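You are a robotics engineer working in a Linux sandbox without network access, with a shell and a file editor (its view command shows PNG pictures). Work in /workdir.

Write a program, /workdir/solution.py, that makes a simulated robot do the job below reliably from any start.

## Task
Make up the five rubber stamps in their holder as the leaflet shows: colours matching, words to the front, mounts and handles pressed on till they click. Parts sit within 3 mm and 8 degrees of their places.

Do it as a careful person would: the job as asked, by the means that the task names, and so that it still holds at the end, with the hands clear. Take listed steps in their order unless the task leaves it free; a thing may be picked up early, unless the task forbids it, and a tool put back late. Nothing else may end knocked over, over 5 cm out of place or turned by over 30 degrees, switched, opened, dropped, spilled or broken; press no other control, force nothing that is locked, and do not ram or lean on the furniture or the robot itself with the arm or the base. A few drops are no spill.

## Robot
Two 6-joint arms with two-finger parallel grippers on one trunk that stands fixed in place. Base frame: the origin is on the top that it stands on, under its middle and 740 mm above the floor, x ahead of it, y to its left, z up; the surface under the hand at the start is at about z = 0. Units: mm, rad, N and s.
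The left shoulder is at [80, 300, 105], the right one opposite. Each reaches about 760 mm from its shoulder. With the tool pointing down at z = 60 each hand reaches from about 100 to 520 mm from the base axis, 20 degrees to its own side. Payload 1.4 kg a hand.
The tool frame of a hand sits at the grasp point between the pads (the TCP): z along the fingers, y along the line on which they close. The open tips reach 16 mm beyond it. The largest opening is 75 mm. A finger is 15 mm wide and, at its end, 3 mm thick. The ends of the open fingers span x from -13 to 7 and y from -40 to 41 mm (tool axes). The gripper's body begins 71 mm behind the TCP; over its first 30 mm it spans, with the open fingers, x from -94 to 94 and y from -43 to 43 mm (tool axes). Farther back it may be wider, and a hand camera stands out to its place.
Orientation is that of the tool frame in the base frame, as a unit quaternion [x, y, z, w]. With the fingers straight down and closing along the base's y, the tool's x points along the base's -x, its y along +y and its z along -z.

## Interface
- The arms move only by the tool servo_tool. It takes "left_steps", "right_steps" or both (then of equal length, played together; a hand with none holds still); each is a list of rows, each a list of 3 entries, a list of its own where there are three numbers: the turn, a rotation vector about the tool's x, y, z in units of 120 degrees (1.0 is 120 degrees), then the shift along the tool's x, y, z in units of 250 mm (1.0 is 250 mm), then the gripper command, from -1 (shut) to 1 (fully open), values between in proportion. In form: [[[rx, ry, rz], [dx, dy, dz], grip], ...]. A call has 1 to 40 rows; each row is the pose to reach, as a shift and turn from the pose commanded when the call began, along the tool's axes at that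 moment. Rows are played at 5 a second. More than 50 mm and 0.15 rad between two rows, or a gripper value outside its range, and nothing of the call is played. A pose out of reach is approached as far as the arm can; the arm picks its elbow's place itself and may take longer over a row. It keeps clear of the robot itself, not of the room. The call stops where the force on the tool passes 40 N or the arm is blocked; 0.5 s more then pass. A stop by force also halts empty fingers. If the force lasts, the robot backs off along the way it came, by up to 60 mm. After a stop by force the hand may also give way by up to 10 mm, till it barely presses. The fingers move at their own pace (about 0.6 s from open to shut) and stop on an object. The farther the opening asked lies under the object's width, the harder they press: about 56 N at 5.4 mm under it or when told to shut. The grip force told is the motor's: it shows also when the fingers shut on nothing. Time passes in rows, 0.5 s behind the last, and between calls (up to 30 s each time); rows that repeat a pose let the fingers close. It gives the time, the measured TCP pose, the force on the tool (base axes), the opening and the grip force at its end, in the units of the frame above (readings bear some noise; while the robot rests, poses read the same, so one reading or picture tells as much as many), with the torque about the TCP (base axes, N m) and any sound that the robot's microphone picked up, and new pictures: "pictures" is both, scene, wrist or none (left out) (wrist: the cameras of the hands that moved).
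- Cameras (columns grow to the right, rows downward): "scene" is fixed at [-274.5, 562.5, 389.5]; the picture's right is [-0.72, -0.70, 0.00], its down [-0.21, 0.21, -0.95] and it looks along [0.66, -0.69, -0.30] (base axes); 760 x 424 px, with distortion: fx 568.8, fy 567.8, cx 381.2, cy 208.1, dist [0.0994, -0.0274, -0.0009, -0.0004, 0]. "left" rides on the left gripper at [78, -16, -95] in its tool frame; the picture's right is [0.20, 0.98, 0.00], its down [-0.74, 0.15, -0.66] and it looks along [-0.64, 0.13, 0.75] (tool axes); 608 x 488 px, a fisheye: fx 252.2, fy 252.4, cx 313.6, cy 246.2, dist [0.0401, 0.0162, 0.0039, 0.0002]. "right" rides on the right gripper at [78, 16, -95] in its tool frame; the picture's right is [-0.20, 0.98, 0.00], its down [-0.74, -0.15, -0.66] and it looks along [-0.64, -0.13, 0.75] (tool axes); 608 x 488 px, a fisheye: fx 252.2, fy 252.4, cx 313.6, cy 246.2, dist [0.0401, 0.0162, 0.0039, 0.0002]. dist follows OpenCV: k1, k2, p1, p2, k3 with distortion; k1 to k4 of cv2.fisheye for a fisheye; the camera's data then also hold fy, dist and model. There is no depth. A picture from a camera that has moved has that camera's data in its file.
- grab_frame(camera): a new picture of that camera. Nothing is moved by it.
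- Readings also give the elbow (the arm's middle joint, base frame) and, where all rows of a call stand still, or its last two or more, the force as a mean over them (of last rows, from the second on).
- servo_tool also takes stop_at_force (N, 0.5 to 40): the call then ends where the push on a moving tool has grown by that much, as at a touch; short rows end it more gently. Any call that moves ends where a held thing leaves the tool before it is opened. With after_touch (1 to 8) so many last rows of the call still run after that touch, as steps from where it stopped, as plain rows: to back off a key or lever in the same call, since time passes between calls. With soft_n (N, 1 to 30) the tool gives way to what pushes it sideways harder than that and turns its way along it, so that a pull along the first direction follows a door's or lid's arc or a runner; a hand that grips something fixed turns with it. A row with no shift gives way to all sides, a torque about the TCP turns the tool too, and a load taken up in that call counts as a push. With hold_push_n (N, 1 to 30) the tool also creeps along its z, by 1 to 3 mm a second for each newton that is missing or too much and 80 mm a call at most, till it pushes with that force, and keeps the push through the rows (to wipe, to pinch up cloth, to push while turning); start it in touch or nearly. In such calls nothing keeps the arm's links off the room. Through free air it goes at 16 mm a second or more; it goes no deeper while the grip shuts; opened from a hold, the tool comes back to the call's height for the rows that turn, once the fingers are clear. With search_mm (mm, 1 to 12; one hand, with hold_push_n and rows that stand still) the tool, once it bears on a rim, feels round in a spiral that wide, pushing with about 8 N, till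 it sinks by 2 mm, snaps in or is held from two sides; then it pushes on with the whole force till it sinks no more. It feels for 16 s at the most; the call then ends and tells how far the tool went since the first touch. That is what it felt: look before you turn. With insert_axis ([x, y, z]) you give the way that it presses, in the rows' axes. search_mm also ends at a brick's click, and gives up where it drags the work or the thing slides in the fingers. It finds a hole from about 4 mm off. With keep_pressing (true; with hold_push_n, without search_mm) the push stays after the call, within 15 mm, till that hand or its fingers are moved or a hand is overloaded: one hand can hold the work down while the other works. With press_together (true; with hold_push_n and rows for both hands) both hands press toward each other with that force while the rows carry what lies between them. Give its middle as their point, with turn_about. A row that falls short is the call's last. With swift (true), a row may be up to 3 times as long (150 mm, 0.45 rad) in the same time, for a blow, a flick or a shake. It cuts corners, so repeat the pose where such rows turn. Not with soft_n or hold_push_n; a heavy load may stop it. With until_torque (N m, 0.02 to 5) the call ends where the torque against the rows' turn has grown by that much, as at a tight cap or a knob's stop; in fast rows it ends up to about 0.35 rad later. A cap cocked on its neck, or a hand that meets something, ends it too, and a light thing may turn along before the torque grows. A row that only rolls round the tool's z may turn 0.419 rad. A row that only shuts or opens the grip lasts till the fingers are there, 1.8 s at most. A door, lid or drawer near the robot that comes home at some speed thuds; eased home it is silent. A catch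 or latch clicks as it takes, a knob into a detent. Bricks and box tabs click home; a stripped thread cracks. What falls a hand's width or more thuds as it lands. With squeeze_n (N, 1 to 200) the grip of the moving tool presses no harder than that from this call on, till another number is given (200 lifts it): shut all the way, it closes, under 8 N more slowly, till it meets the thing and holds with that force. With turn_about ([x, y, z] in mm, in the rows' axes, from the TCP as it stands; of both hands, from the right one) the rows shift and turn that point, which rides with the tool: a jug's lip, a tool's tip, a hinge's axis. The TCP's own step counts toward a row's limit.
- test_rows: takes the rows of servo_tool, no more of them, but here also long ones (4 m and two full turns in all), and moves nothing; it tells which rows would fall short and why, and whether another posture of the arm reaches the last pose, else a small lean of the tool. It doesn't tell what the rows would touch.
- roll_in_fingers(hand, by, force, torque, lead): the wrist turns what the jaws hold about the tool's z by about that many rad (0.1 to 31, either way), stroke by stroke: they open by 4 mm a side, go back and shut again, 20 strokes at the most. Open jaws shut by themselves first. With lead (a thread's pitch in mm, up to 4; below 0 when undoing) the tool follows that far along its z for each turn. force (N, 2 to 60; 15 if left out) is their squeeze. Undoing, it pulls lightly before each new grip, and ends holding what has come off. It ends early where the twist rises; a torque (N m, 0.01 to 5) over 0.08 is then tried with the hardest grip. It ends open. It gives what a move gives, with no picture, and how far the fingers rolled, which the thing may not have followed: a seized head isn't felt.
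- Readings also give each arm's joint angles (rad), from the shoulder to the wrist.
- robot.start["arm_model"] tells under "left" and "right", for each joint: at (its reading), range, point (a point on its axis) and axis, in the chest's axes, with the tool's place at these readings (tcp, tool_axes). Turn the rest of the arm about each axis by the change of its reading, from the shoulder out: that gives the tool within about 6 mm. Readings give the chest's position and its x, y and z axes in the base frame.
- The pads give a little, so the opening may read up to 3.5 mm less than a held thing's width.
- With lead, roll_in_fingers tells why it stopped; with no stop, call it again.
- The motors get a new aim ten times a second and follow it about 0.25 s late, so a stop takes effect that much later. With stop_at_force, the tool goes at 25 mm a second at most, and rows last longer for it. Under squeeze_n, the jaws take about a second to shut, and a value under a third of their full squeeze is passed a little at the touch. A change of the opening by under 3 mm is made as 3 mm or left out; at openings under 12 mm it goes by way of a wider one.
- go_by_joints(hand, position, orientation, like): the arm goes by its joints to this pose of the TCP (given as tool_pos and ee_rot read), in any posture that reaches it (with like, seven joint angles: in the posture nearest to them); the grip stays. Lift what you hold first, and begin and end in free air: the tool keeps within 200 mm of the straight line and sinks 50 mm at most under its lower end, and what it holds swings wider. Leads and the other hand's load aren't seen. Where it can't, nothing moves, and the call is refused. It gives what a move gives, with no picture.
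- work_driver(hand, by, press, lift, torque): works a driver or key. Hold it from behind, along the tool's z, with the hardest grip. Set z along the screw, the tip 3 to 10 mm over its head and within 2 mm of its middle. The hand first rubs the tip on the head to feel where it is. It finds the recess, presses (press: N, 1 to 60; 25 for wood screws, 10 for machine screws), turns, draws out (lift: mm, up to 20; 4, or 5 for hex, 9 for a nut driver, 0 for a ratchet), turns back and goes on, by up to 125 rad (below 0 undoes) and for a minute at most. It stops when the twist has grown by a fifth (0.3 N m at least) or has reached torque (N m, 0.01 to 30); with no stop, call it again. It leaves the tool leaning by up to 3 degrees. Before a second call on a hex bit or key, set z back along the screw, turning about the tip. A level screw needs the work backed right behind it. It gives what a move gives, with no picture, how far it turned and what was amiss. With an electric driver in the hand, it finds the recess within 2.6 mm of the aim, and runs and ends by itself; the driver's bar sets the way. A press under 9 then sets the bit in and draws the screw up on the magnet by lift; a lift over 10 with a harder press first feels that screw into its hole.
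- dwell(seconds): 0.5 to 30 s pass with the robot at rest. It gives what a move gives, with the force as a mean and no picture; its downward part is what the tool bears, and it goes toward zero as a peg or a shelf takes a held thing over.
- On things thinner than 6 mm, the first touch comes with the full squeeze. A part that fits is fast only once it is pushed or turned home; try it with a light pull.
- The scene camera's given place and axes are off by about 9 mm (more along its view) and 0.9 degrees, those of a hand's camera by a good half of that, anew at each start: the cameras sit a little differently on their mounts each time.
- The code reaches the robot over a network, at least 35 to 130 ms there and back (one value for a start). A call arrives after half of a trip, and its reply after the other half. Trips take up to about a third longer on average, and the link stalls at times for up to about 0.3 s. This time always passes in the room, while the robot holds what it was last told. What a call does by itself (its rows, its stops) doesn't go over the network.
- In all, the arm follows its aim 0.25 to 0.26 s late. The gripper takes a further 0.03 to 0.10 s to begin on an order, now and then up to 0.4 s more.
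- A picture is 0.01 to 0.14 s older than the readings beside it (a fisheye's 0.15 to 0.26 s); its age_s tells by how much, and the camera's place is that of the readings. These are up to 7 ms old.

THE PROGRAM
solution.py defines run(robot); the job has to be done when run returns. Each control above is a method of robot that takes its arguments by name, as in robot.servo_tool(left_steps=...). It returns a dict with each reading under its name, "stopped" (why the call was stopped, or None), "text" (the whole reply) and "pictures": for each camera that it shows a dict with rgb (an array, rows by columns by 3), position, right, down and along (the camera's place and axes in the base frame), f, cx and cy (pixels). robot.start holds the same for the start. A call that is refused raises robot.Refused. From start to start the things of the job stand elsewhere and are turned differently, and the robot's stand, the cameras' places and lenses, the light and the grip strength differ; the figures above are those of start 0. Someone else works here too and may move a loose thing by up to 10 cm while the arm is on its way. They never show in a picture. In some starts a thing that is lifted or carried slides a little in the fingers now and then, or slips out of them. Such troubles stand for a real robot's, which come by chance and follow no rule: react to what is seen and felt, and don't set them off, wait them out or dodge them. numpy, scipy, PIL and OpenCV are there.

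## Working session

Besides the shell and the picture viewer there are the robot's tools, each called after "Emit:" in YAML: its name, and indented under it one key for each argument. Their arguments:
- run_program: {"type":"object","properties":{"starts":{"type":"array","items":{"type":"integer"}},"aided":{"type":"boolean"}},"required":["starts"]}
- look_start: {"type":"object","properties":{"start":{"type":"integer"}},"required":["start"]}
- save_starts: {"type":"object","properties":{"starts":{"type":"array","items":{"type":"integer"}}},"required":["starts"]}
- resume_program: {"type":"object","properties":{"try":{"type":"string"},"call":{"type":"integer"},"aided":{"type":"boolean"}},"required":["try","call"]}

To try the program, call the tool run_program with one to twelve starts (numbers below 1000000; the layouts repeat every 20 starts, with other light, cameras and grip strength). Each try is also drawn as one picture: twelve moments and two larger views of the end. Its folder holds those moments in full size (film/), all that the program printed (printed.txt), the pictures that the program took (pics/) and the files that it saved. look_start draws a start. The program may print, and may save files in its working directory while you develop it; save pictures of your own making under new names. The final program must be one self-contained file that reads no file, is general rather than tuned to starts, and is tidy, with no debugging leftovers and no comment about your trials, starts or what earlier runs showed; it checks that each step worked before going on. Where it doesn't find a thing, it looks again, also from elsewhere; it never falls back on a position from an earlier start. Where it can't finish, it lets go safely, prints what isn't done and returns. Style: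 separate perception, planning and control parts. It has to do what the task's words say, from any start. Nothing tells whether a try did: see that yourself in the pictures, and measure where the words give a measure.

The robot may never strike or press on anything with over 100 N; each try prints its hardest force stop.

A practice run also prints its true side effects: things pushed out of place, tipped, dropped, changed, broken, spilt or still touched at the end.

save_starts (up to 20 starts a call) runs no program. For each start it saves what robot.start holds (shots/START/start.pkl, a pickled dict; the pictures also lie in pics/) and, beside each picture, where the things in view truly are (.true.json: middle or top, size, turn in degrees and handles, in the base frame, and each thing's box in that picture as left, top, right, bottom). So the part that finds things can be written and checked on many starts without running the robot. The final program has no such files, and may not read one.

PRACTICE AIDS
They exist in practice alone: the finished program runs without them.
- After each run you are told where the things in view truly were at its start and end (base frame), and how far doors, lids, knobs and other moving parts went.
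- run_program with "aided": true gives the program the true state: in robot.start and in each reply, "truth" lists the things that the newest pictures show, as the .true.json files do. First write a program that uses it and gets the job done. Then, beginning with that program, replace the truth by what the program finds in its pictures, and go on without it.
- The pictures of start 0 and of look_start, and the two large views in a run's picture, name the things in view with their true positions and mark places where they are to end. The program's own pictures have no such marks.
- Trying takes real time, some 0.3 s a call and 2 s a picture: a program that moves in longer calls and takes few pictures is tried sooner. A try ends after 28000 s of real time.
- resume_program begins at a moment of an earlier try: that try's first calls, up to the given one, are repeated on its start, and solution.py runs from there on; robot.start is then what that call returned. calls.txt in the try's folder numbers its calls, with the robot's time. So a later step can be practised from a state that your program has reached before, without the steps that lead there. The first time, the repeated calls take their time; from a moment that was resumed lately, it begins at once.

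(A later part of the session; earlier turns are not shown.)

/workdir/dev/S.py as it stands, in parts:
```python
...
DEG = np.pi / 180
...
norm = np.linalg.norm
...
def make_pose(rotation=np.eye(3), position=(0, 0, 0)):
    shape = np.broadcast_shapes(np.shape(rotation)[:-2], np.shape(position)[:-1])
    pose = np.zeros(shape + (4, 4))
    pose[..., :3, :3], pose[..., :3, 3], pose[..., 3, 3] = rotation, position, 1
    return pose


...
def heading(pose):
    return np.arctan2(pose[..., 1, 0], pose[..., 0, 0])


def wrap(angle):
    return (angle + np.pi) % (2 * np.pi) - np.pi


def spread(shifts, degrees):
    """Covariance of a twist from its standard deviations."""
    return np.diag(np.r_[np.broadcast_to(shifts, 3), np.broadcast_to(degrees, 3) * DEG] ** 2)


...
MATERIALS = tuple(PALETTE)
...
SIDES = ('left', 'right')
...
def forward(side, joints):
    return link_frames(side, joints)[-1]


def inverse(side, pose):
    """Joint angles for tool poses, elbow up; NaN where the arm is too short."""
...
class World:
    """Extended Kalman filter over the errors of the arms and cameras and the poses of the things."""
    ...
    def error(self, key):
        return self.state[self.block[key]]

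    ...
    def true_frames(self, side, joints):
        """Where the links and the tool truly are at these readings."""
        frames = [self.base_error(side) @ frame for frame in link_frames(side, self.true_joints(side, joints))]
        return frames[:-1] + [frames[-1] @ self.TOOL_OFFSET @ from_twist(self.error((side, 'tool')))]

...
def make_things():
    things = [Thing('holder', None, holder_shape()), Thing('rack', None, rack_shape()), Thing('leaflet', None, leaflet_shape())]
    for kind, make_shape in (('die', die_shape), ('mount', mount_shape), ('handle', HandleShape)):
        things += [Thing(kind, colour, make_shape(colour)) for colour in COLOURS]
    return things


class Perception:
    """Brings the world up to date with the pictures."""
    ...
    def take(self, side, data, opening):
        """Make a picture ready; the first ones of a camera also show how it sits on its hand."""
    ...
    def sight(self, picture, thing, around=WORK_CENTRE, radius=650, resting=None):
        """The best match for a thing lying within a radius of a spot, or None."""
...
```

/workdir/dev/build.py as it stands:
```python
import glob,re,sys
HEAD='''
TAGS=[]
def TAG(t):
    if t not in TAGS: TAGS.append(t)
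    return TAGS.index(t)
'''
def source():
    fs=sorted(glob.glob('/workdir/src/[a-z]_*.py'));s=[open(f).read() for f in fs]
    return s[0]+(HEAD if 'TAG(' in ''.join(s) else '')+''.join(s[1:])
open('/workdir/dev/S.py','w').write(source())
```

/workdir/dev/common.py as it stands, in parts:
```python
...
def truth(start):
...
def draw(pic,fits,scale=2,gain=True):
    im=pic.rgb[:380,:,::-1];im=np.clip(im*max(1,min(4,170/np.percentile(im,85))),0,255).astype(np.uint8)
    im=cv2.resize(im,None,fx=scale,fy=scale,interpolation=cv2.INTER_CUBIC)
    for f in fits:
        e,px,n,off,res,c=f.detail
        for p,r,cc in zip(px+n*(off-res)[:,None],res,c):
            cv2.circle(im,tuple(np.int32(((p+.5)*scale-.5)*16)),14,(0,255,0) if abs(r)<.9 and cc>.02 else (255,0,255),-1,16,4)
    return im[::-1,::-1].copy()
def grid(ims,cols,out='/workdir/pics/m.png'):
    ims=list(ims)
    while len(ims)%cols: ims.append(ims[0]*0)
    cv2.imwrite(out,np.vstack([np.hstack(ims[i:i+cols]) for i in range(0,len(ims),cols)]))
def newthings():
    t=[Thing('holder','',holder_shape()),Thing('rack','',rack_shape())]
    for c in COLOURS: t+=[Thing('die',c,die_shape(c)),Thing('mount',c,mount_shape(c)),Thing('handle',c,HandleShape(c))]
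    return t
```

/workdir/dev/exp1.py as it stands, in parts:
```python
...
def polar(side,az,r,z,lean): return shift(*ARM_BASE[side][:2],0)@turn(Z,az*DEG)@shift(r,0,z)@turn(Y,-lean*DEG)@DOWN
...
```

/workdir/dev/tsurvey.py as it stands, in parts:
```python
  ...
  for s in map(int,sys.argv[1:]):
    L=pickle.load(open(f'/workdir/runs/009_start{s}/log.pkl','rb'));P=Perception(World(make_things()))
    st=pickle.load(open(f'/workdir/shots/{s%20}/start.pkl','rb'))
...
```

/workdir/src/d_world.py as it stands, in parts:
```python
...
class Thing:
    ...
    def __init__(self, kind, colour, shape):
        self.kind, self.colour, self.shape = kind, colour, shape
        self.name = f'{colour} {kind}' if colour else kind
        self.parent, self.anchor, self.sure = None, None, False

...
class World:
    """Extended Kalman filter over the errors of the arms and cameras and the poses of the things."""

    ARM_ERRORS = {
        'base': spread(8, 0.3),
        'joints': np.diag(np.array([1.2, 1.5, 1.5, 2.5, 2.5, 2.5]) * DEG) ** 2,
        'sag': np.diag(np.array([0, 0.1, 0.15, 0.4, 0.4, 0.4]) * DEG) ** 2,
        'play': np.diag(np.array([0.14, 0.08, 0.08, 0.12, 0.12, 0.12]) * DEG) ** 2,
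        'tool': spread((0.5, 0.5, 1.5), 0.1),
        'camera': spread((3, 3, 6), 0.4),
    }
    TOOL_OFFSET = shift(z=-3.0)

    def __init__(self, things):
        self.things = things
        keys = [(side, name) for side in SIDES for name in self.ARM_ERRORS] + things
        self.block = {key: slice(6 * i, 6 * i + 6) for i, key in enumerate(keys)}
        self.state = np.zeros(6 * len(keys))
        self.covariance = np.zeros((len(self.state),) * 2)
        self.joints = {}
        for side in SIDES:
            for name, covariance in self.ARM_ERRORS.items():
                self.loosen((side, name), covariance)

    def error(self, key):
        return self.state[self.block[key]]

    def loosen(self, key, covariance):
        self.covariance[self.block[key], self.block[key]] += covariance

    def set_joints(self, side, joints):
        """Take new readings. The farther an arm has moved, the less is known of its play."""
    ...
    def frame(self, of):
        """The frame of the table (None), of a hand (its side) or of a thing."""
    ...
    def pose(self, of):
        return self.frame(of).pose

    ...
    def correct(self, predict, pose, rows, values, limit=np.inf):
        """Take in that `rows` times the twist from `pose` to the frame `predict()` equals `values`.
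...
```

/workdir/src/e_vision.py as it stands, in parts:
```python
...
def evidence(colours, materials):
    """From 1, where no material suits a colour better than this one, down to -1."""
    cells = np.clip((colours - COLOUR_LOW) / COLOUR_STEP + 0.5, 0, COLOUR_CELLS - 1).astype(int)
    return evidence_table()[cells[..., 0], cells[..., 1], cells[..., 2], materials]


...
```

View /workdir/start0/pics/000_scene.png

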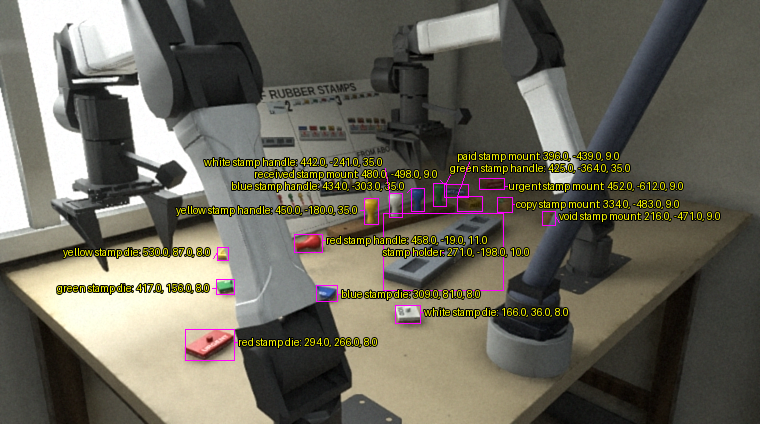

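View /workdir/pics/lay.png

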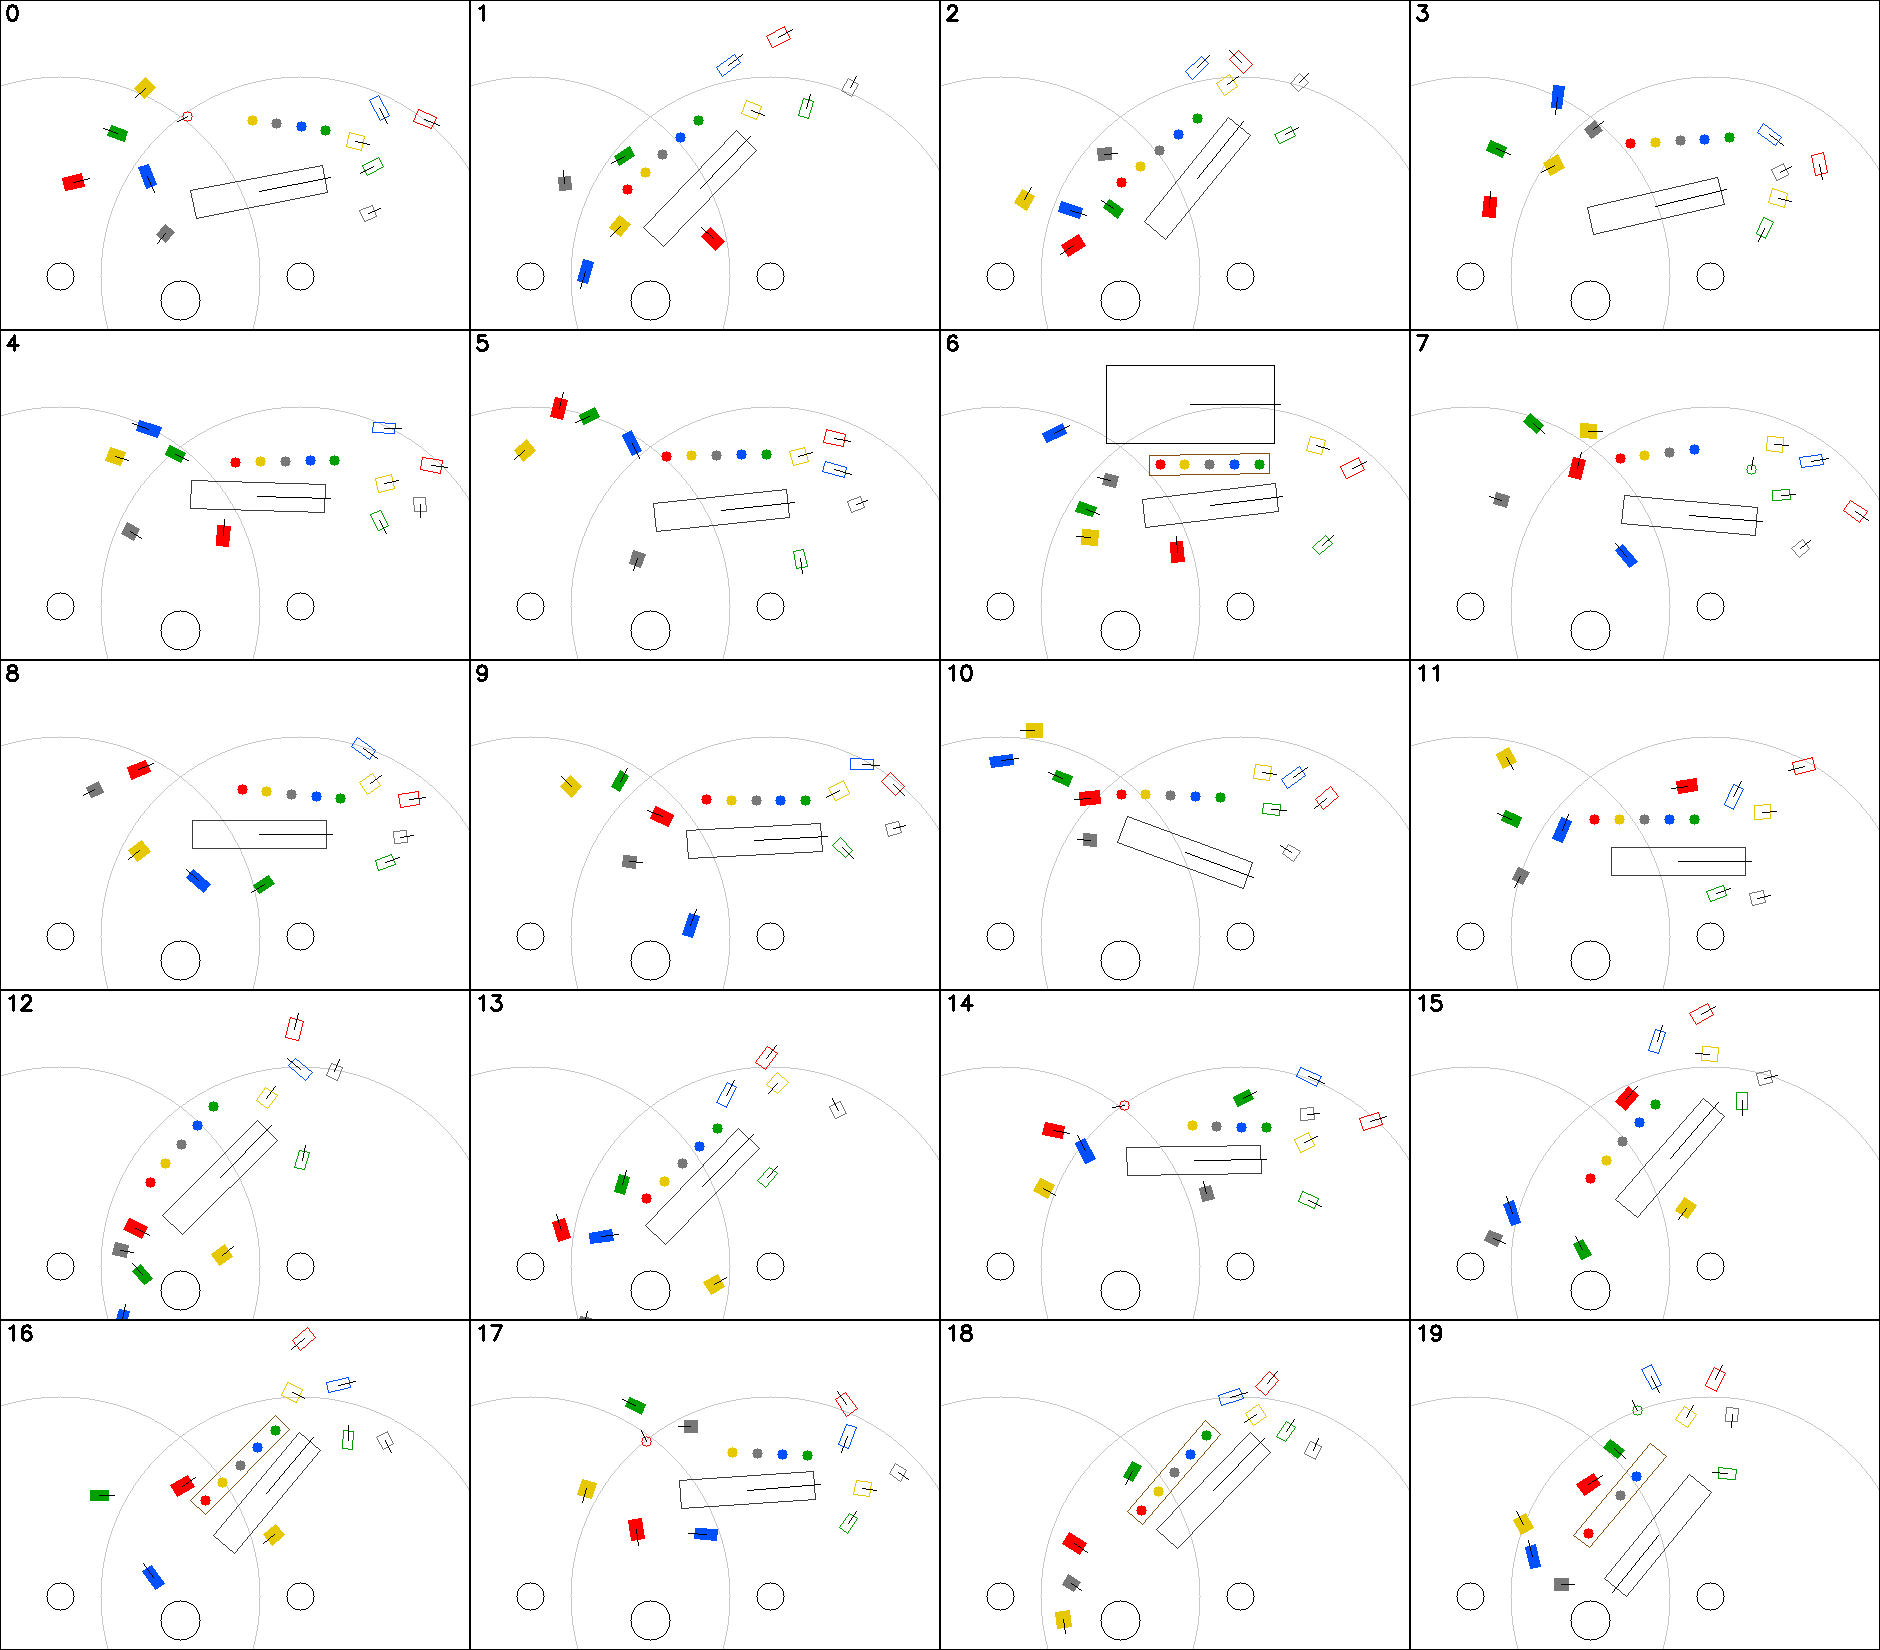

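```bash
cd /workdir; cat runs/011_start8/calls.txt | head -12; ls runs/011_start8 | head -40; sed -n 1,60p runs/011_start8/printed.txt | cut -c1-260
```

```text
1 4.3 s servo_tool
2 7.0 s servo_tool
3 8.0 s dwell
4 8.1 s grab_frame
5 10.5 s servo_tool
6 11.5 s dwell
7 11.6 s grab_frame
8 13.5 s servo_tool
9 14.5 s dwell
10 14.6 s grab_frame
11 17.3 s servo_tool
12 18.4 s dwell
calls.txt
film
film.png
fr.pkl
log.pkl
pics
printed.txt
solution.py
v00_survey.jpg
v01_survey.jpg
v02_survey.jpg
v03_survey.jpg
v04_far.jpg
v05_near.jpg
v06_around.jpg
v07_lifted.jpg
v08_over.jpg
v09_hover.jpg
v10_hover.jpg
v11_hover.jpg
v12_hover.jpg
v13_hover.jpg
v14_left.jpg
v15_left.jpg
v16_far.jpg
v17_near.jpg
v18_around.jpg
v19_lifted.jpg
v20_over.jpg
v21_hover.jpg
v22_hover.jpg
v23_left.jpg
v24_left.jpg
v25_far.jpg
v26_near.jpg
v27_around.jpg
v28_lifted.jpg
 look 0 survey [('finger', 69, 73, None), ('holder', 201, 238, 5), ('green die', 17, 20, 2)]
 look 1 survey [('finger', 69, 73, None), ('holder', 221, 238, 2), ('green mount', 47, 59, 1), ('green handle', 50, 56, 3)]
 look 2 survey [('finger', 71, 73, None), ('holder', 211, 229, 1), ('green die', 36, 38, 8), ('green mount', 48, 59, 4)]
 look 3 survey [('finger', 73, 73, None), ('holder', 170, 224, 2), ('green die', 35, 35, 4)]
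== green die
 look 4 far [('holder', 159, 186, 3), ('green die', 32, 36, 2)]
 look 5 near [('holder', 117, 141, 2), ('green die', 47, 48, 3)]
  jaw 40 40.0 0.1 
 look 6 around [('holder', 77, 92, 2), ('green die', 45, 48, 2)]
  jaw None 24.8 57.1 
 look 7 lifted [('holder', 100, 120, 1), ('green die', 19, 27, 0)]
in hand [-1.01  0.28  1.31 -0.13 -0.86 -0.27] 24.8
 look 8 over [('holder', 93, 93, 3), ('green die', 25, 28, 0)]
 look 9 hover [('holder', 84, 85, 2), ('green die', 25, 27, 1)]
 look 10 hover [('holder', 87, 89, 1), ('green die', 26, 27, 1)]
  rel [ 0.75  2.18  7.71  0.27  0.23 -0.02] [-0.81 -0.32  1.51 -0.18 -0.47  0.16] [ 312.76 -198.82]
  rel [1.35 1.52 4.62 4.48 2.97 0.35]
  > search t 201.5 F [1.7, 1.6, 6.8] None ['the right tool went since the first touch: [-1.7, -0.3, 0.1]', 'head pan, tilt: [-0.176, 0.834]']
 look 11 hover [('holder', 86, 88, 2), ('green die', 24, 27, 1)]
  rel [2.3  0.71 7.83 0.22 0.05 0.26] [-0.98 -0.48  1.31 -0.22 -0.46  0.77] [ 312.74 -198.85]
  rel [2.17 4.62 4.94 3.43 2.53 0.26]
  > search t 223.9 F [0.3, 2.6, 5.1] None ['the right tool went since the first touch: [1.1, 0.5, 0.7]', 'head pan, tilt: [-0.176, 0.834]']
 look 12 hover [('holder', 85, 86, 1), ('green die', 25, 27, 0)]
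  rel [-1.34 -1.54  8.   -0.3  -0.32  0.5 ] [-1.01 -0.48  1.24 -0.65 -0.38  1.23] [ 312.71 -198.83]
  rel [-1.37 -0.28  2.02  0.9   0.27  0.96]
  > search t 246.6 F [1.2, 1.2, 8.2] None ['the right tool went since the first touch: [-0.1, -0.1, 0.3]', 'head pan, tilt: [-0.176, 0.834]']
 look 13 hover [('holder', 88, 88, 1), ('green die', 26, 27, 0)]
  rel [-1.12 -0.94  8.2  -0.51  0.28  0.18] [-1.1  -0.48  1.15 -1.12 -0.36  1.49] [ 312.74 -198.87]
  rel [-0.86  0.12  1.97  0.73  0.19  0.12]
  > search t 269.3 F [-0.5, 0.5, 7.9] None ['the right tool went since the first touch: [-0.2, -0.1, 0.2]', 'head pan, tilt: [-0.176, 0.834]']
  > dwell t 270.3 F [-1.2, 0.1, 7.5] None ['head pan, tilt: [-0.176, 0.834]']
  rel [-1.08  0.06  2.01  0.89  0.19  0.12]
  jaw 36 35.9 0.0 
  > open t 271.5 F [0.0, 0.8, 7.8] None ['head pan, tilt: [-0.176, 0.834]']
  jaw 75 75.0 0.1 
 look 14 left [('holder', 149, 153, 1), ('green die', 38, 48, 5)]
  rel [-0.15 -0.01 -0.37 -0.37 -0.16 -0.06]
 look 15 left [('holder', 160, 160, 0), ('green die', 34, 36, 6)]
  rel [-0.14 -0.03 -0.5  -0.45 -0.22 -0.05]
== green mount
 look 16 far [('holder', 173, 207, 9), ('green mount', 53, 59, 1), ('green handle', 49, 52, 6)]
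 look 17 near [('holder', 88, 137, 5), ('green mount', 59, 69, 2), ('green handle', 33, 33, 1), ('green die', 44, 57, 3)]
  jaw 58 58.0 0.1 
 look 18 around [('green mount', 70, 77, 2), ('green die', 46, 56, 3)]
  jaw None 43.0 56.9 
 look 19 lifted [('holder', 119, 170, 1), ('green mount', 47, 52, 0), ('green die', 46, 57, 2)]
in hand [ 0.36  1.92  1.98  0.63 -0.69  0.02] 43.0
 look 20 over [('holder', 184, 217, 1), ('green mount', 40, 52, 2), ('green handle', 56, 56, 2)]
 look 21 hover [('holder', 169, 212, 2), ('green mount', 45, 52, 3), ('green die', 31, 39, 10), ('green handle', 50, 52, 2)]
 look 22 hover [('holder', 160, 208, 2), ('green mount', 41, 52, 2), ('green handle', 51, 53, 3)]
  rel [-1.26 -1.67  6.7   0.09 -0.    0.29] [ 0.35  2.68  1.37  1.53 -0.47 -0.2 ] [ 312.61 -198.55]
  rel [-1.26 -1.14  4.55  0.64  1.29 -0.4 ]
  > search t 324.9 F [-0.6, -0.9, 8.7] None ['the right tool went since the first touch: [0.1, -0.4, -0.1]', 'head pan, tilt: [-0.176, 0.834]']
  > dwell t 326.0 F [-1.2, -0.5, 9.2] None ['head pan, tilt: [-0.176, 0.834]']
  rel [-1.26 -1.14  4.55  0.64  1.29 -0.4 ]
  jaw 54 54.1 0.1 
  > open t 327.1 F [0.1, -0.4, 2.4] None ['head pan, tilt: [-0.176, 0.834]']
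  jaw 75 75.0 0.1 
 look 23 left [('holder', 152, 201, 1), ('green handle', 38, 40, 1)]
  rel [-0.  0.  0. -0.  0.  0.]
```

```bash
cd /workdir/dev; export OMP_NUM_THREADS=1; cat > t15.py <<'E'
from common import *
from exp1 import polar
W=pickle.load(open('/workdir/dev/states.pkl','rb'));w=World(newthings())
for s in W:
  w.state=W[s];o=[]
  for side in ('right','left'):
    q=inverse(side,polar(side,0,340,110,0))
    o+=[w.error((side,'base'))[:3].round(),(w.error((side,'joints'))/DEG).round(1),(w.true_frames(side,q)[-1][:3,3]-forward(side,q)[:3,3]).round()]
  print(s,*o)
E
python t15.py; grep -l . ../runs/009_start20/*; python - <<'E'
import json
print(open('/workdir/shots/0/pics/000_scene.true.json').read()[:600])
E
```

```text
20 [-0.  3. -1.] [ 0.   0.4  0.4 -0.6  0.9 -0.9] [0. 1. 2.] [10. -1.  1.] [-0.5  0.3  0.8  1.2 -1.5  2.3] [2. 2. 7.]
21 [17.  0. -3.] [-0.2 -0.   0.3  3.8 -1.3 -2.3] [-0.  2.  3.] [-17.  -1.  -3.] [ 1.3  2.5  0.2 -7.   0.1  3.7] [  9.  11. -22.]
25 [ 3.  2. -3.] [ 0.1 -0.   0.1  0.6  1.   0.9] [0. 1. 1.] [-18.   9.  12.] [-1.1  1.  -0.3 -4.7 -0.4 -0.8] [2. 2. 1.]
27 [-2.  0. -0.] [ 0.7  0.5  0.2 -1.   2.   1.2] [1. 0. 2.] [10. -3.  4.] [-0.3 -0.1  0.3  0.9 -0.4  0.6] [ 4. -4.  5.]
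29 [-8. -2.  3.] [ 0.1  0.5  0.4 -2.3 -0.4  0.6] [-0.  1.  3.] [ 7. -2.  0.] [-0.3  0.5  0.6  0.8 -0.4  1.9] [ 2. -1.  3.]
32 [ 6. -2. -1.] [-0.2  0.6  0.1  1.3 -1.3 -0.3] [0. 2. 2.] [-2. -1. -2.] [ 0.   0.4  0.5 -2.2 -1.  -2. ] [ 4.  1. -6.]
33 [-1.  2. -2.] [ 0.3  0.7 -0.3 -0.2  1.6  1.2] [1. 1. 2.] [-7. -0. -6.] [ 1.8  3.6 -0.5 -4.6  3.6  5.8] [ 12.   6. -25.]
35 [-10.  -2.   1.] [-0.5  0.5 -0.9 -2.  -1.8  0.4] [2. 1. 2.] [-6.  0.  3.] [-0.1  0.1  1.1 -2.   0.1 -0.9] [-3. -1.  9.]
36 [ 3.  2. -2.] [ 0.9  0.8 -0.   0.3  2.3 -2. ] [2. 1. 2.] [-21.   6.  -1.] [-0.1 -0.2 -0.2 -4.3  2.2 -2.5] [-3. -4.  4.]
37 [9. 0. 1.] [ 0.1  0.5  0.8  1.5  0.2 -0.5] [-1.  0.  3.] [12.  7.  1.] [-0.1  0.4  0.1  2.5  2.5  4.2] [1. 2. 4.]
38 [12. -2. -2.] [ 0.7  0.2 -0.2  2.6  0.7  1.2] [2. 2. 3.] [-0. -1.  0.] [ 0.2 -0.   0.7 -0.5  0.2 -1.2] [-2. -2.  6.]
39 [-65.  25.  -3.] [ 2.8  0.7 -1.5 -5.3  0.1 -1.5] [-36.  43.  -1.] [-4. 15. 14.] [-0.1  1.3 -0.2 -0.4  1.9 -6.3] [-1.  4. 16.]
../runs/009_start20/calls.txt
../runs/009_start20/film.png
../runs/009_start20/log.pkl
../runs/009_start20/solution.py
{"time_s": 0.0, "things": [{"name": "stamp holder", "centre": [271.0, -198.0, 10.0], "size": [335.0, 70.0, 21.0], "yaw": -79.0, "tilt": 0, "foot_top_z": [0.0, 21.0], "box": [383, 213, 503, 290]}, {"name": "blue stamp die", "centre": [309.0, 81.0, 8.0], "size": [56.0, 26.0, 16.0], "yaw": -158.0, "tilt": 0, "foot_top_z": [0.0, 16.0], "box": [316, 285, 337, 301]}, {"name": "red stamp die", "centre": [294.0, 266.0, 8.0], "size": [50.0, 32.0, 16.0], "yaw": -77.0, "tilt": 0, "foot_top_z": [0.0, 16.0], "box": [185, 329, 234, 360]}, {"name": "green stamp die", "centre": [417.0, 156.0, 8.0], "size": [4grep: ../runs/009_start20/film: Is a directory
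grep: ../runs/009_start20/pics: Is a directory
```

```bash
cd /workdir; export OMP_NUM_THREADS=1; python - <<'E'
import re
p='src/d_world.py';s=open(p).read()
s=s.replace("""        'base': spread(8, 0.3),
        'joints': np.diag(np.array([1.2, 1.5, 1.5, 2.5, 2.5, 2.5]) * DEG) ** 2,
        'sag': np.diag(np.array([0, 0.1, 0.15, 0.4, 0.4, 0.4]) * DEG) ** 2,""","""        'base': spread((25, 15, 8), 0.15),
        'joints': np.diag(np.array([0.6, 0.6, 0.7, 3.2, 2.0, 2.2]) * DEG) ** 2,
        'sag': np.diag(np.array([0, 0.04, 0.06, 0.3, 0.3, 0.3]) * DEG) ** 2,""")
s=s.replace("""    def __init__(self, things):
        self.things = things""","""    def __init__(self, things, start_joints):
        self.things = things""")
s=s.replace("""                self.loosen((side, name), covariance)

    def error""","""                self.loosen((side, name), covariance)
            # However the hand is truly turned, its fingertips are near to where they are read.
            self.set_joints(side, start_joints[side])
            self.correct(lambda: self.frame(side), self.pose(side), np.eye(3, 6) / 2.0, np.zeros(3))

    def error""")
open(p,'w').write(s)
p='dev/common.py';s=open(p).read()
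s+='''
def start_of(s): return pickle.load(open(f'/workdir/shots/{s%20}/start.pkl','rb'))
def read_joints(r,side): return inverse(side,make_pose(Rotation.from_quat(r[side+'_ee_rot']).as_matrix(),r[side+'_tool_pos']))
def new_world(s): st=start_of(s);return World(make_things(),{h:read_joints(st,h) for h in SIDES})
'''
open(p,'w').write(s)
p='dev/tsurvey.py';s=open(p).read()
s=s.replace("Perception(World(make_things()))","Perception(new_world(s))")
open(p,'w').write(s)
E
python dev/build.py; cd dev; python - <<'E'
from common import *
for s in range(20):
    st=start_of(s);print(s,st['left_tool_pos'],st['left_ee_rot'],st['right_tool_pos'],st['right_ee_rot'])
L=pickle.load(open(f'/workdir/runs/009_start21/log.pkl','rb'));print(len(L),[l[0] for l in L])
E
(python tsurvey.py 20 21 25 27 29 32 > /tmp/a.txt &  python tsurvey.py 33 35 36 37 38 39 > /tmp/b.txt; wait); cat /tmp/a.txt /tmp/b.txt
```

```text
0 [398.0, 296.5, 109.6] [-0.001, 1.0, -0.002, -0.01] [397.6, -297.2, 118.0] [0.001, 1.0, 0.002, -0.018]
1 [295.3, 244.1, 145.4] [0.0, 1.0, 0.003, -0.017] [398.9, -296.8, 117.0] [0.001, 1.0, 0.002, -0.016]
2 [307.3, 296.5, 179.4] [0.002, 0.969, -0.004, 0.247] [397.6, -296.7, 118.1] [0.0, 1.0, 0.002, -0.017]
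3 [399.0, 296.9, 114.9] [-0.001, 1.0, -0.002, -0.01] [187.3, -629.6, 117.6] [0.003, 1.0, -0.01, -0.002]
4 [397.2, 296.8, 100.2] [-0.001, 1.0, -0.002, -0.011] [397.0, -298.9, 117.6] [0.0, 1.0, -0.004, -0.019]
5 [398.6, 297.0, 116.2] [-0.002, 1.0, -0.002, -0.008] [397.2, -297.1, 118.1] [0.0, 1.0, 0.002, -0.018]
6 [395.7, 296.3, 104.8] [-0.001, 1.0, -0.003, -0.014] [398.7, -296.6, 116.0] [0.0, 1.0, 0.002, -0.016]
7 [397.6, 296.8, 109.8] [0.0, 1.0, -0.002, -0.011] [396.9, -297.1, 118.2] [0.001, 1.0, 0.002, -0.019]
8 [397.7, 296.5, 122.5] [-0.001, 1.0, -0.002, -0.012] [399.1, -296.7, 125.7] [-0.001, 1.0, 0.002, -0.012]
9 [397.4, 296.4, 110.0] [0.0, 1.0, -0.002, -0.012] [396.4, -296.5, 118.7] [0.0, 1.0, 0.003, -0.02]
10 [396.2, 296.7, 113.4] [-0.001, 1.0, -0.002, -0.014] [396.9, -296.8, 118.5] [0.0, 1.0, 0.002, -0.019]
11 [397.4, 296.5, 109.2] [-0.001, 1.0, -0.003, -0.011] [397.3, -296.7, 117.6] [-0.001, 1.0, 0.003, -0.018]
12 [306.3, 297.1, 178.6] [0.001, 0.97, -0.003, 0.244] [397.8, -296.4, 119.5] [0.0, 1.0, 0.002, -0.01]
13 [299.1, 242.6, 177.2] [0.001, 0.971, -0.061, 0.233] [397.5, -296.7, 118.3] [0.0, 1.0, 0.003, -0.018]
14 [397.0, 296.8, 103.7] [0.0, 1.0, -0.002, -0.012] [188.3, -628.7, 117.6] [0.001, 1.0, -0.01, 0.0]
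15 [306.3, 297.1, 178.5] [0.001, 0.97, -0.003, 0.244] [394.5, -296.6, 120.9] [0.0, 1.0, 0.003, -0.024]
16 [294.9, 243.2, 177.0] [0.001, 0.972, -0.062, 0.226] [397.0, -296.5, 117.7] [0.001, 1.0, 0.002, -0.019]
17 [398.4, 296.8, 108.3] [0.0, 1.0, -0.003, -0.01] [397.6, -296.9, 116.9] [0.0, 1.0, 0.002, -0.017]
18 [299.8, 242.8, 178.7] [0.001, 0.969, -0.062, 0.237] [398.0, -296.6, 117.3] [0.0, 1.0, 0.003, -0.017]
19 [306.5, 296.1, 178.3] [0.002, 0.97, -0.004, 0.244] [399.2, -296.9, 127.2] [0.001, 1.0, 0.002, -0.01]
13 ['left', 'left', 'left', 'left', 'left', 'left', 'left', 'right', 'right', 'right', 'right', 'right', 'right']
20 {'left': 6, 'right': 6} leaflet 0.63 [ 615. -196.] -91; blue die S1.80 d6 a1
21 {'left': 6, 'right': 6} holder ?0.00 d30 a-176; rack S0.00 d251 a-7; NO LEAFLET 0.15; blue die ?1.39 d541 a-78; red die S1.78 d281 a172; green die S1.72 d410 a180; yellow die S1.81 d442 a-180; white die S1.74 d676 a-180; blue mount S1.32 d660 a173; red mount ?0.91 d722 a-178; green mount S1.62 d691 a172; yellow mount S1.29 d566 a-31; white mount S1.61 d945 a172; blue handle S1.64 d375 a0; red handle S1.75 d420 a0; green handle S0.00 d349 a0; yellow handle S1.74 d254 a0; white handle S0.00 d289 a0
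25 {'left': 6, 'right': 6} leaflet 0.64 [ 635. -135.] -90; blue die S1.76 d7 a-1; red die ?1.63 d12 a1; green die ?1.67 d22 a2; yellow die S1.33 d5 a-10; white die S1.54 d2 a-90; white mount S1.74 d6 a2
27 {'left': 6, 'right': 6} leaflet 0.69 [ 638. -237.] -90; red die S1.57 d6 a2; green die S1.45 d9 a10; yellow die ?1.36 d4 a-95; white die S1.66 d6 a3
29 {'left': 6, 'right': 6} rack S0.00 d674 a89; leaflet 0.69 [ 566. -212.] -88; blue die S1.74 d5 a3; green die S1.56 d11 a-1; yellow die S1.28 d14 a14; white die S1.58 d12 a0; red mount ?0.82 d665 a-143; blue handle S1.58 d452 a0; red handle S1.65 d465 a0; green handle S1.59 d87 a0; yellow handle S1.60 d125 a0; white handle S1.61 d296 a0
32 {'left': 6, 'right': 6} rack S0.00 d7 a0; leaflet 0.57 [488. 119.] -43; yellow die S1.49 d9 a-89; white die S1.29 d496 a54; white mount S1.71 d8 a3; blue handle S1.51 d101 a0; red handle S1.68 d102 a0; green handle S0.00 d8 a0; yellow handle S1.63 d98 a0; white handle S1.64 d494 a0
33 {'left': 6, 'right': 6} leaflet 0.59 [464.  72.] -46; blue die S1.78 d7 a-0; red die S1.71 d6 a1; white die ?1.44 d4 a1; white mount S1.76 d5 a2
35 {'left': 6, 'right': 6} leaflet 0.65 [497.  94.] -44; red die ?1.56 d9 a1; white die ?1.33 d9 a-2; blue mount S1.17 d6 a2
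36 {'left': 5, 'right': 6} leaflet 0.58 [556. -16.] -47; blue die S1.77 d8 a-0; green die S1.65 d7 a1; white mount S1.70 d5 a-5
37 {'left': 6, 'right': 6} leaflet 0.67 [ 637. -232.] -90; blue die S1.82 d7 a0; red die ?1.57 d240 a124; green die S1.57 d8 a2; yellow mount S1.77 d5 a1; white mount S1.65 d5 a2; red handle S1.83 d8 a0
38 {'left': 6, 'right': 6} leaflet 0.57 [533.   1.] -47; red die S1.64 d9 a-0; green die S1.59 d34 a-1; yellow die S1.54 d27 a-1
39 {'left': 6, 'right': 6} leaflet 0.59 [508. 108.] -45; blue die S1.60 d8 a-0; red die S1.60 d7 a-1; yellow die S1.68 d9 a-1; white die S1.77 d9 a-0
```

```bash
cd /workdir/dev; export OMP_NUM_THREADS=1; grep -n "start_joints" ../src/d_world.py; cat > t16.py <<'E'
from common import *
def load(s):
    L=pickle.load(open(f'/workdir/runs/009_start{s}/log.pkl','rb'));P=Perception(new_world(s))
    return P,[P.take(h,p,r[h+'_gripper_width']) for h,r,p in L]
def err(M,T): return '(%.0f %.0f)'%(norm(M[:2,3]-T[:2,3]),wrap(heading(M)-heading(T))/DEG)
if __name__=='__main__':
  for s in map(int,sys.argv[1:]):
    P,pics=load(s);tr=truth(s);ims=[]
    for t in (P.holder,P.rack):
        out=[]
        for i in (8,9,10,11,12,1,2,3):
            g=P.sight(pics[i],t);out.append('%d:-'%i if not g else '%d:%.2f%s%s'%(i,g.score,'S' if g.sure else '',err(g.pose,tr[t.name])))
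        print(s,t.name,*out)
E
(python t16.py 20 21 25 27 29 32 > /tmp/a.txt &  python t16.py 33 35 36 37 38 39 > /tmp/b.txt; wait); cat /tmp/a.txt /tmp/b.txt
```

```text
46:    def __init__(self, things, start_joints):
57:            self.set_joints(side, start_joints[side])
20 holder 8:0.48(20 -170) 9:1.35S(4 -0) 10:1.36S(6 -1) 11:0.94(690 22) 12:- 1:1.51S(38 2) 2:1.48S(34 2) 3:1.50S(16 3)
20 rack 8:1.32S(9 -1) 9:1.61S(1 -180) 10:1.61S(5 -180) 11:1.40S(3 -4) 12:1.59S(2 1) 1:1.39S(37 -176) 2:1.37S(24 -178) 3:1.54S(4 -176)
21 holder 8:- 9:1.03(30 -3) 10:1.20(58 178) 11:1.16(44 -176) 12:1.16S(24 -3) 1:1.59S(5 3) 2:1.29S(49 2) 3:1.70S(45 2)
21 rack 8:1.04(707 139) 9:1.15(30 -0) 10:1.22S(78 1) 11:1.37S(43 175) 12:1.19S(36 -3) 1:1.03(239 4) 2:0.95(429 -139) 3:0.81(230 6)
25 holder 8:1.14S(3 1) 9:1.35S(3 1) 10:1.22S(7 1) 11:0.96S(84 -180) 12:1.20S(0 0) 1:1.48S(4 1) 2:1.49S(26 -1) 3:0.99S(401 159)
25 rack 8:1.22S(13 1) 9:1.35S(8 -179) 10:1.47S(9 -179) 11:1.47S(3 -1) 12:1.29S(11 1) 1:1.18S(20 180) 2:1.04(11 -2) 3:1.30S(52 177)
27 holder 8:0.74(5 -179) 9:1.28S(8 1) 10:1.07S(138 1) 11:0.85(735 -141) 12:0.39(131 1) 1:1.52S(76 -177) 2:1.62S(82 0) 3:1.18S(35 4)
27 rack 8:1.19S(11 1) 9:1.24S(7 -179) 10:1.34S(3 2) 11:1.21S(28 4) 12:1.22S(3 -178) 1:1.22S(60 -177) 2:1.24S(46 3) 3:1.41S(14 -1)
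29 holder 8:1.32S(10 1) 9:1.51S(7 1) 10:- 11:- 12:0.81(31 -173) 1:1.32S(61 -177) 2:1.35S(18 2) 3:1.09(19 3)
29 rack 8:1.16S(6 1) 9:1.23S(7 0) 10:1.30S(664 -82) 11:1.02S(843 15) 12:1.20S(28 179) 1:0.97S(451 -6) 2:1.00S(33 179) 3:1.00(17 -177)
32 holder 8:- 9:1.10(7 -1) 10:1.20(8 -1) 11:1.15S(19 -1) 12:0.86(44 -171) 1:1.65S(16 -3) 2:1.72S(17 -3) 3:1.73S(21 -3)
32 rack 8:1.14(806 133) 9:1.28S(15 -178) 10:1.19S(33 -172) 11:1.43S(26 4) 12:1.16S(18 0) 1:0.84(284 -164) 2:0.92(460 -132) 3:-
33 holder 8:- 9:1.37S(8 1) 10:1.78S(7 1) 11:1.70S(7 1) 12:- 1:1.53S(29 4) 2:1.12(420 -65) 3:1.33S(51 -176)
33 rack 8:1.25(733 135) 9:1.36S(2 -176) 10:1.32S(12 -172) 11:1.50S(13 6) 12:1.01(13 1) 1:1.01S(534 -129) 2:1.37S(552 -128) 3:0.55(212 -170)
35 holder 8:1.15S(12 -1) 9:1.56S(11 -1) 10:1.61S(15 -1) 11:1.40S(23 -1) 12:1.33S(9 -2) 1:1.49S(3 -2) 2:1.57S(3 -1) 3:1.55S(29 -1)
35 rack 8:1.35(733 139) 9:1.42S(7 -1) 10:1.49S(14 179) 11:1.51S(21 -179) 12:1.26S(8 180) 1:0.67(17 -176) 2:1.29S(490 -134) 3:-
36 holder 8:1.18S(16 -2) 9:1.57S(12 -2) 10:1.70S(15 -1) 11:1.37S(20 -1) 12:1.29S(17 -1) 1:0.77(113 -0) 2:1.51S(31 -2) 3:1.61S(40 -1)
36 rack 8:1.07(692 156) 9:1.42S(27 4) 10:1.44S(12 -2) 11:1.41S(16 -2) 12:1.32S(15 0) 1:0.92(48 179) 2:1.08(76 -0) 3:1.33(148 -2)
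37 holder 8:1.37S(11 -1) 9:1.63S(8 -1) 10:1.07(13 -1) 11:0.89(18 -1) 12:1.02(44 174) 1:1.42S(50 5) 2:1.35S(115 12) 3:1.05(39 5)
37 rack 8:1.17S(36 -0) 9:1.42S(15 0) 10:1.41S(11 179) 11:1.19S(18 -179) 12:1.25S(31 -5) 1:0.95(535 1) 2:1.11S(535 -166) 3:1.23S(38 -174)
38 holder 8:1.33S(6 2) 9:1.66S(9 1) 10:1.69S(14 1) 11:1.41S(21 1) 12:1.40S(10 1) 1:1.52S(12 -2) 2:1.60S(11 -1) 3:1.52S(42 -2)
38 rack 8:1.10(14 -173) 9:1.39S(30 6) 10:1.37S(16 -180) 11:1.41S(25 -180) 12:1.27S(15 2) 1:0.82(15 -1) 2:0.53(440 -5) 3:1.00(160 -5)
39 holder 8:- 9:1.21S(17 -4) 10:1.49S(30 -3) 11:1.19(47 -3) 12:- 1:1.19S(60 178) 2:1.39S(18 -5) 3:1.15S(72 -11)
39 rack 8:1.36(706 131) 9:1.43S(8 177) 10:1.50S(32 -4) 11:1.60S(52 -3) 12:- 1:1.02S(521 46) 2:0.99S(660 -85) 3:0.53(37 -5)
```

```bash
cd /workdir/dev; export OMP_NUM_THREADS=1; cat >> common.py <<'E'
SHOW=np.array([(200,230,245),(255,80,0),(0,0,255),(0,170,0),(0,220,255),(255,255,255),(90,160,220),(30,70,130),(200,150,130),(120,70,60),(0,0,0)],np.uint8)
def classes(pic):
    e=evidence(pic.colour[:380,:,None],np.arange(len(MATERIALS)));im=SHOW[e.argmax(-1)];im[e.max(-1)<0]=(255,0,255);im[pic.usable[:380]==0]=90
    return im[::-1,::-1].copy()
E
cat > t17.py <<'E'
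from t16 import *
ims=[]
for a in sys.argv[1:]:
    s,i=map(int,a.split(':'));P,pics=load(s);ims+=[draw(pics[i],[],1),classes(pics[i])]
grid(ims,2)
E
python t17.py 21:10 27:10 29:10 29:11
```

```text
(no output)
```

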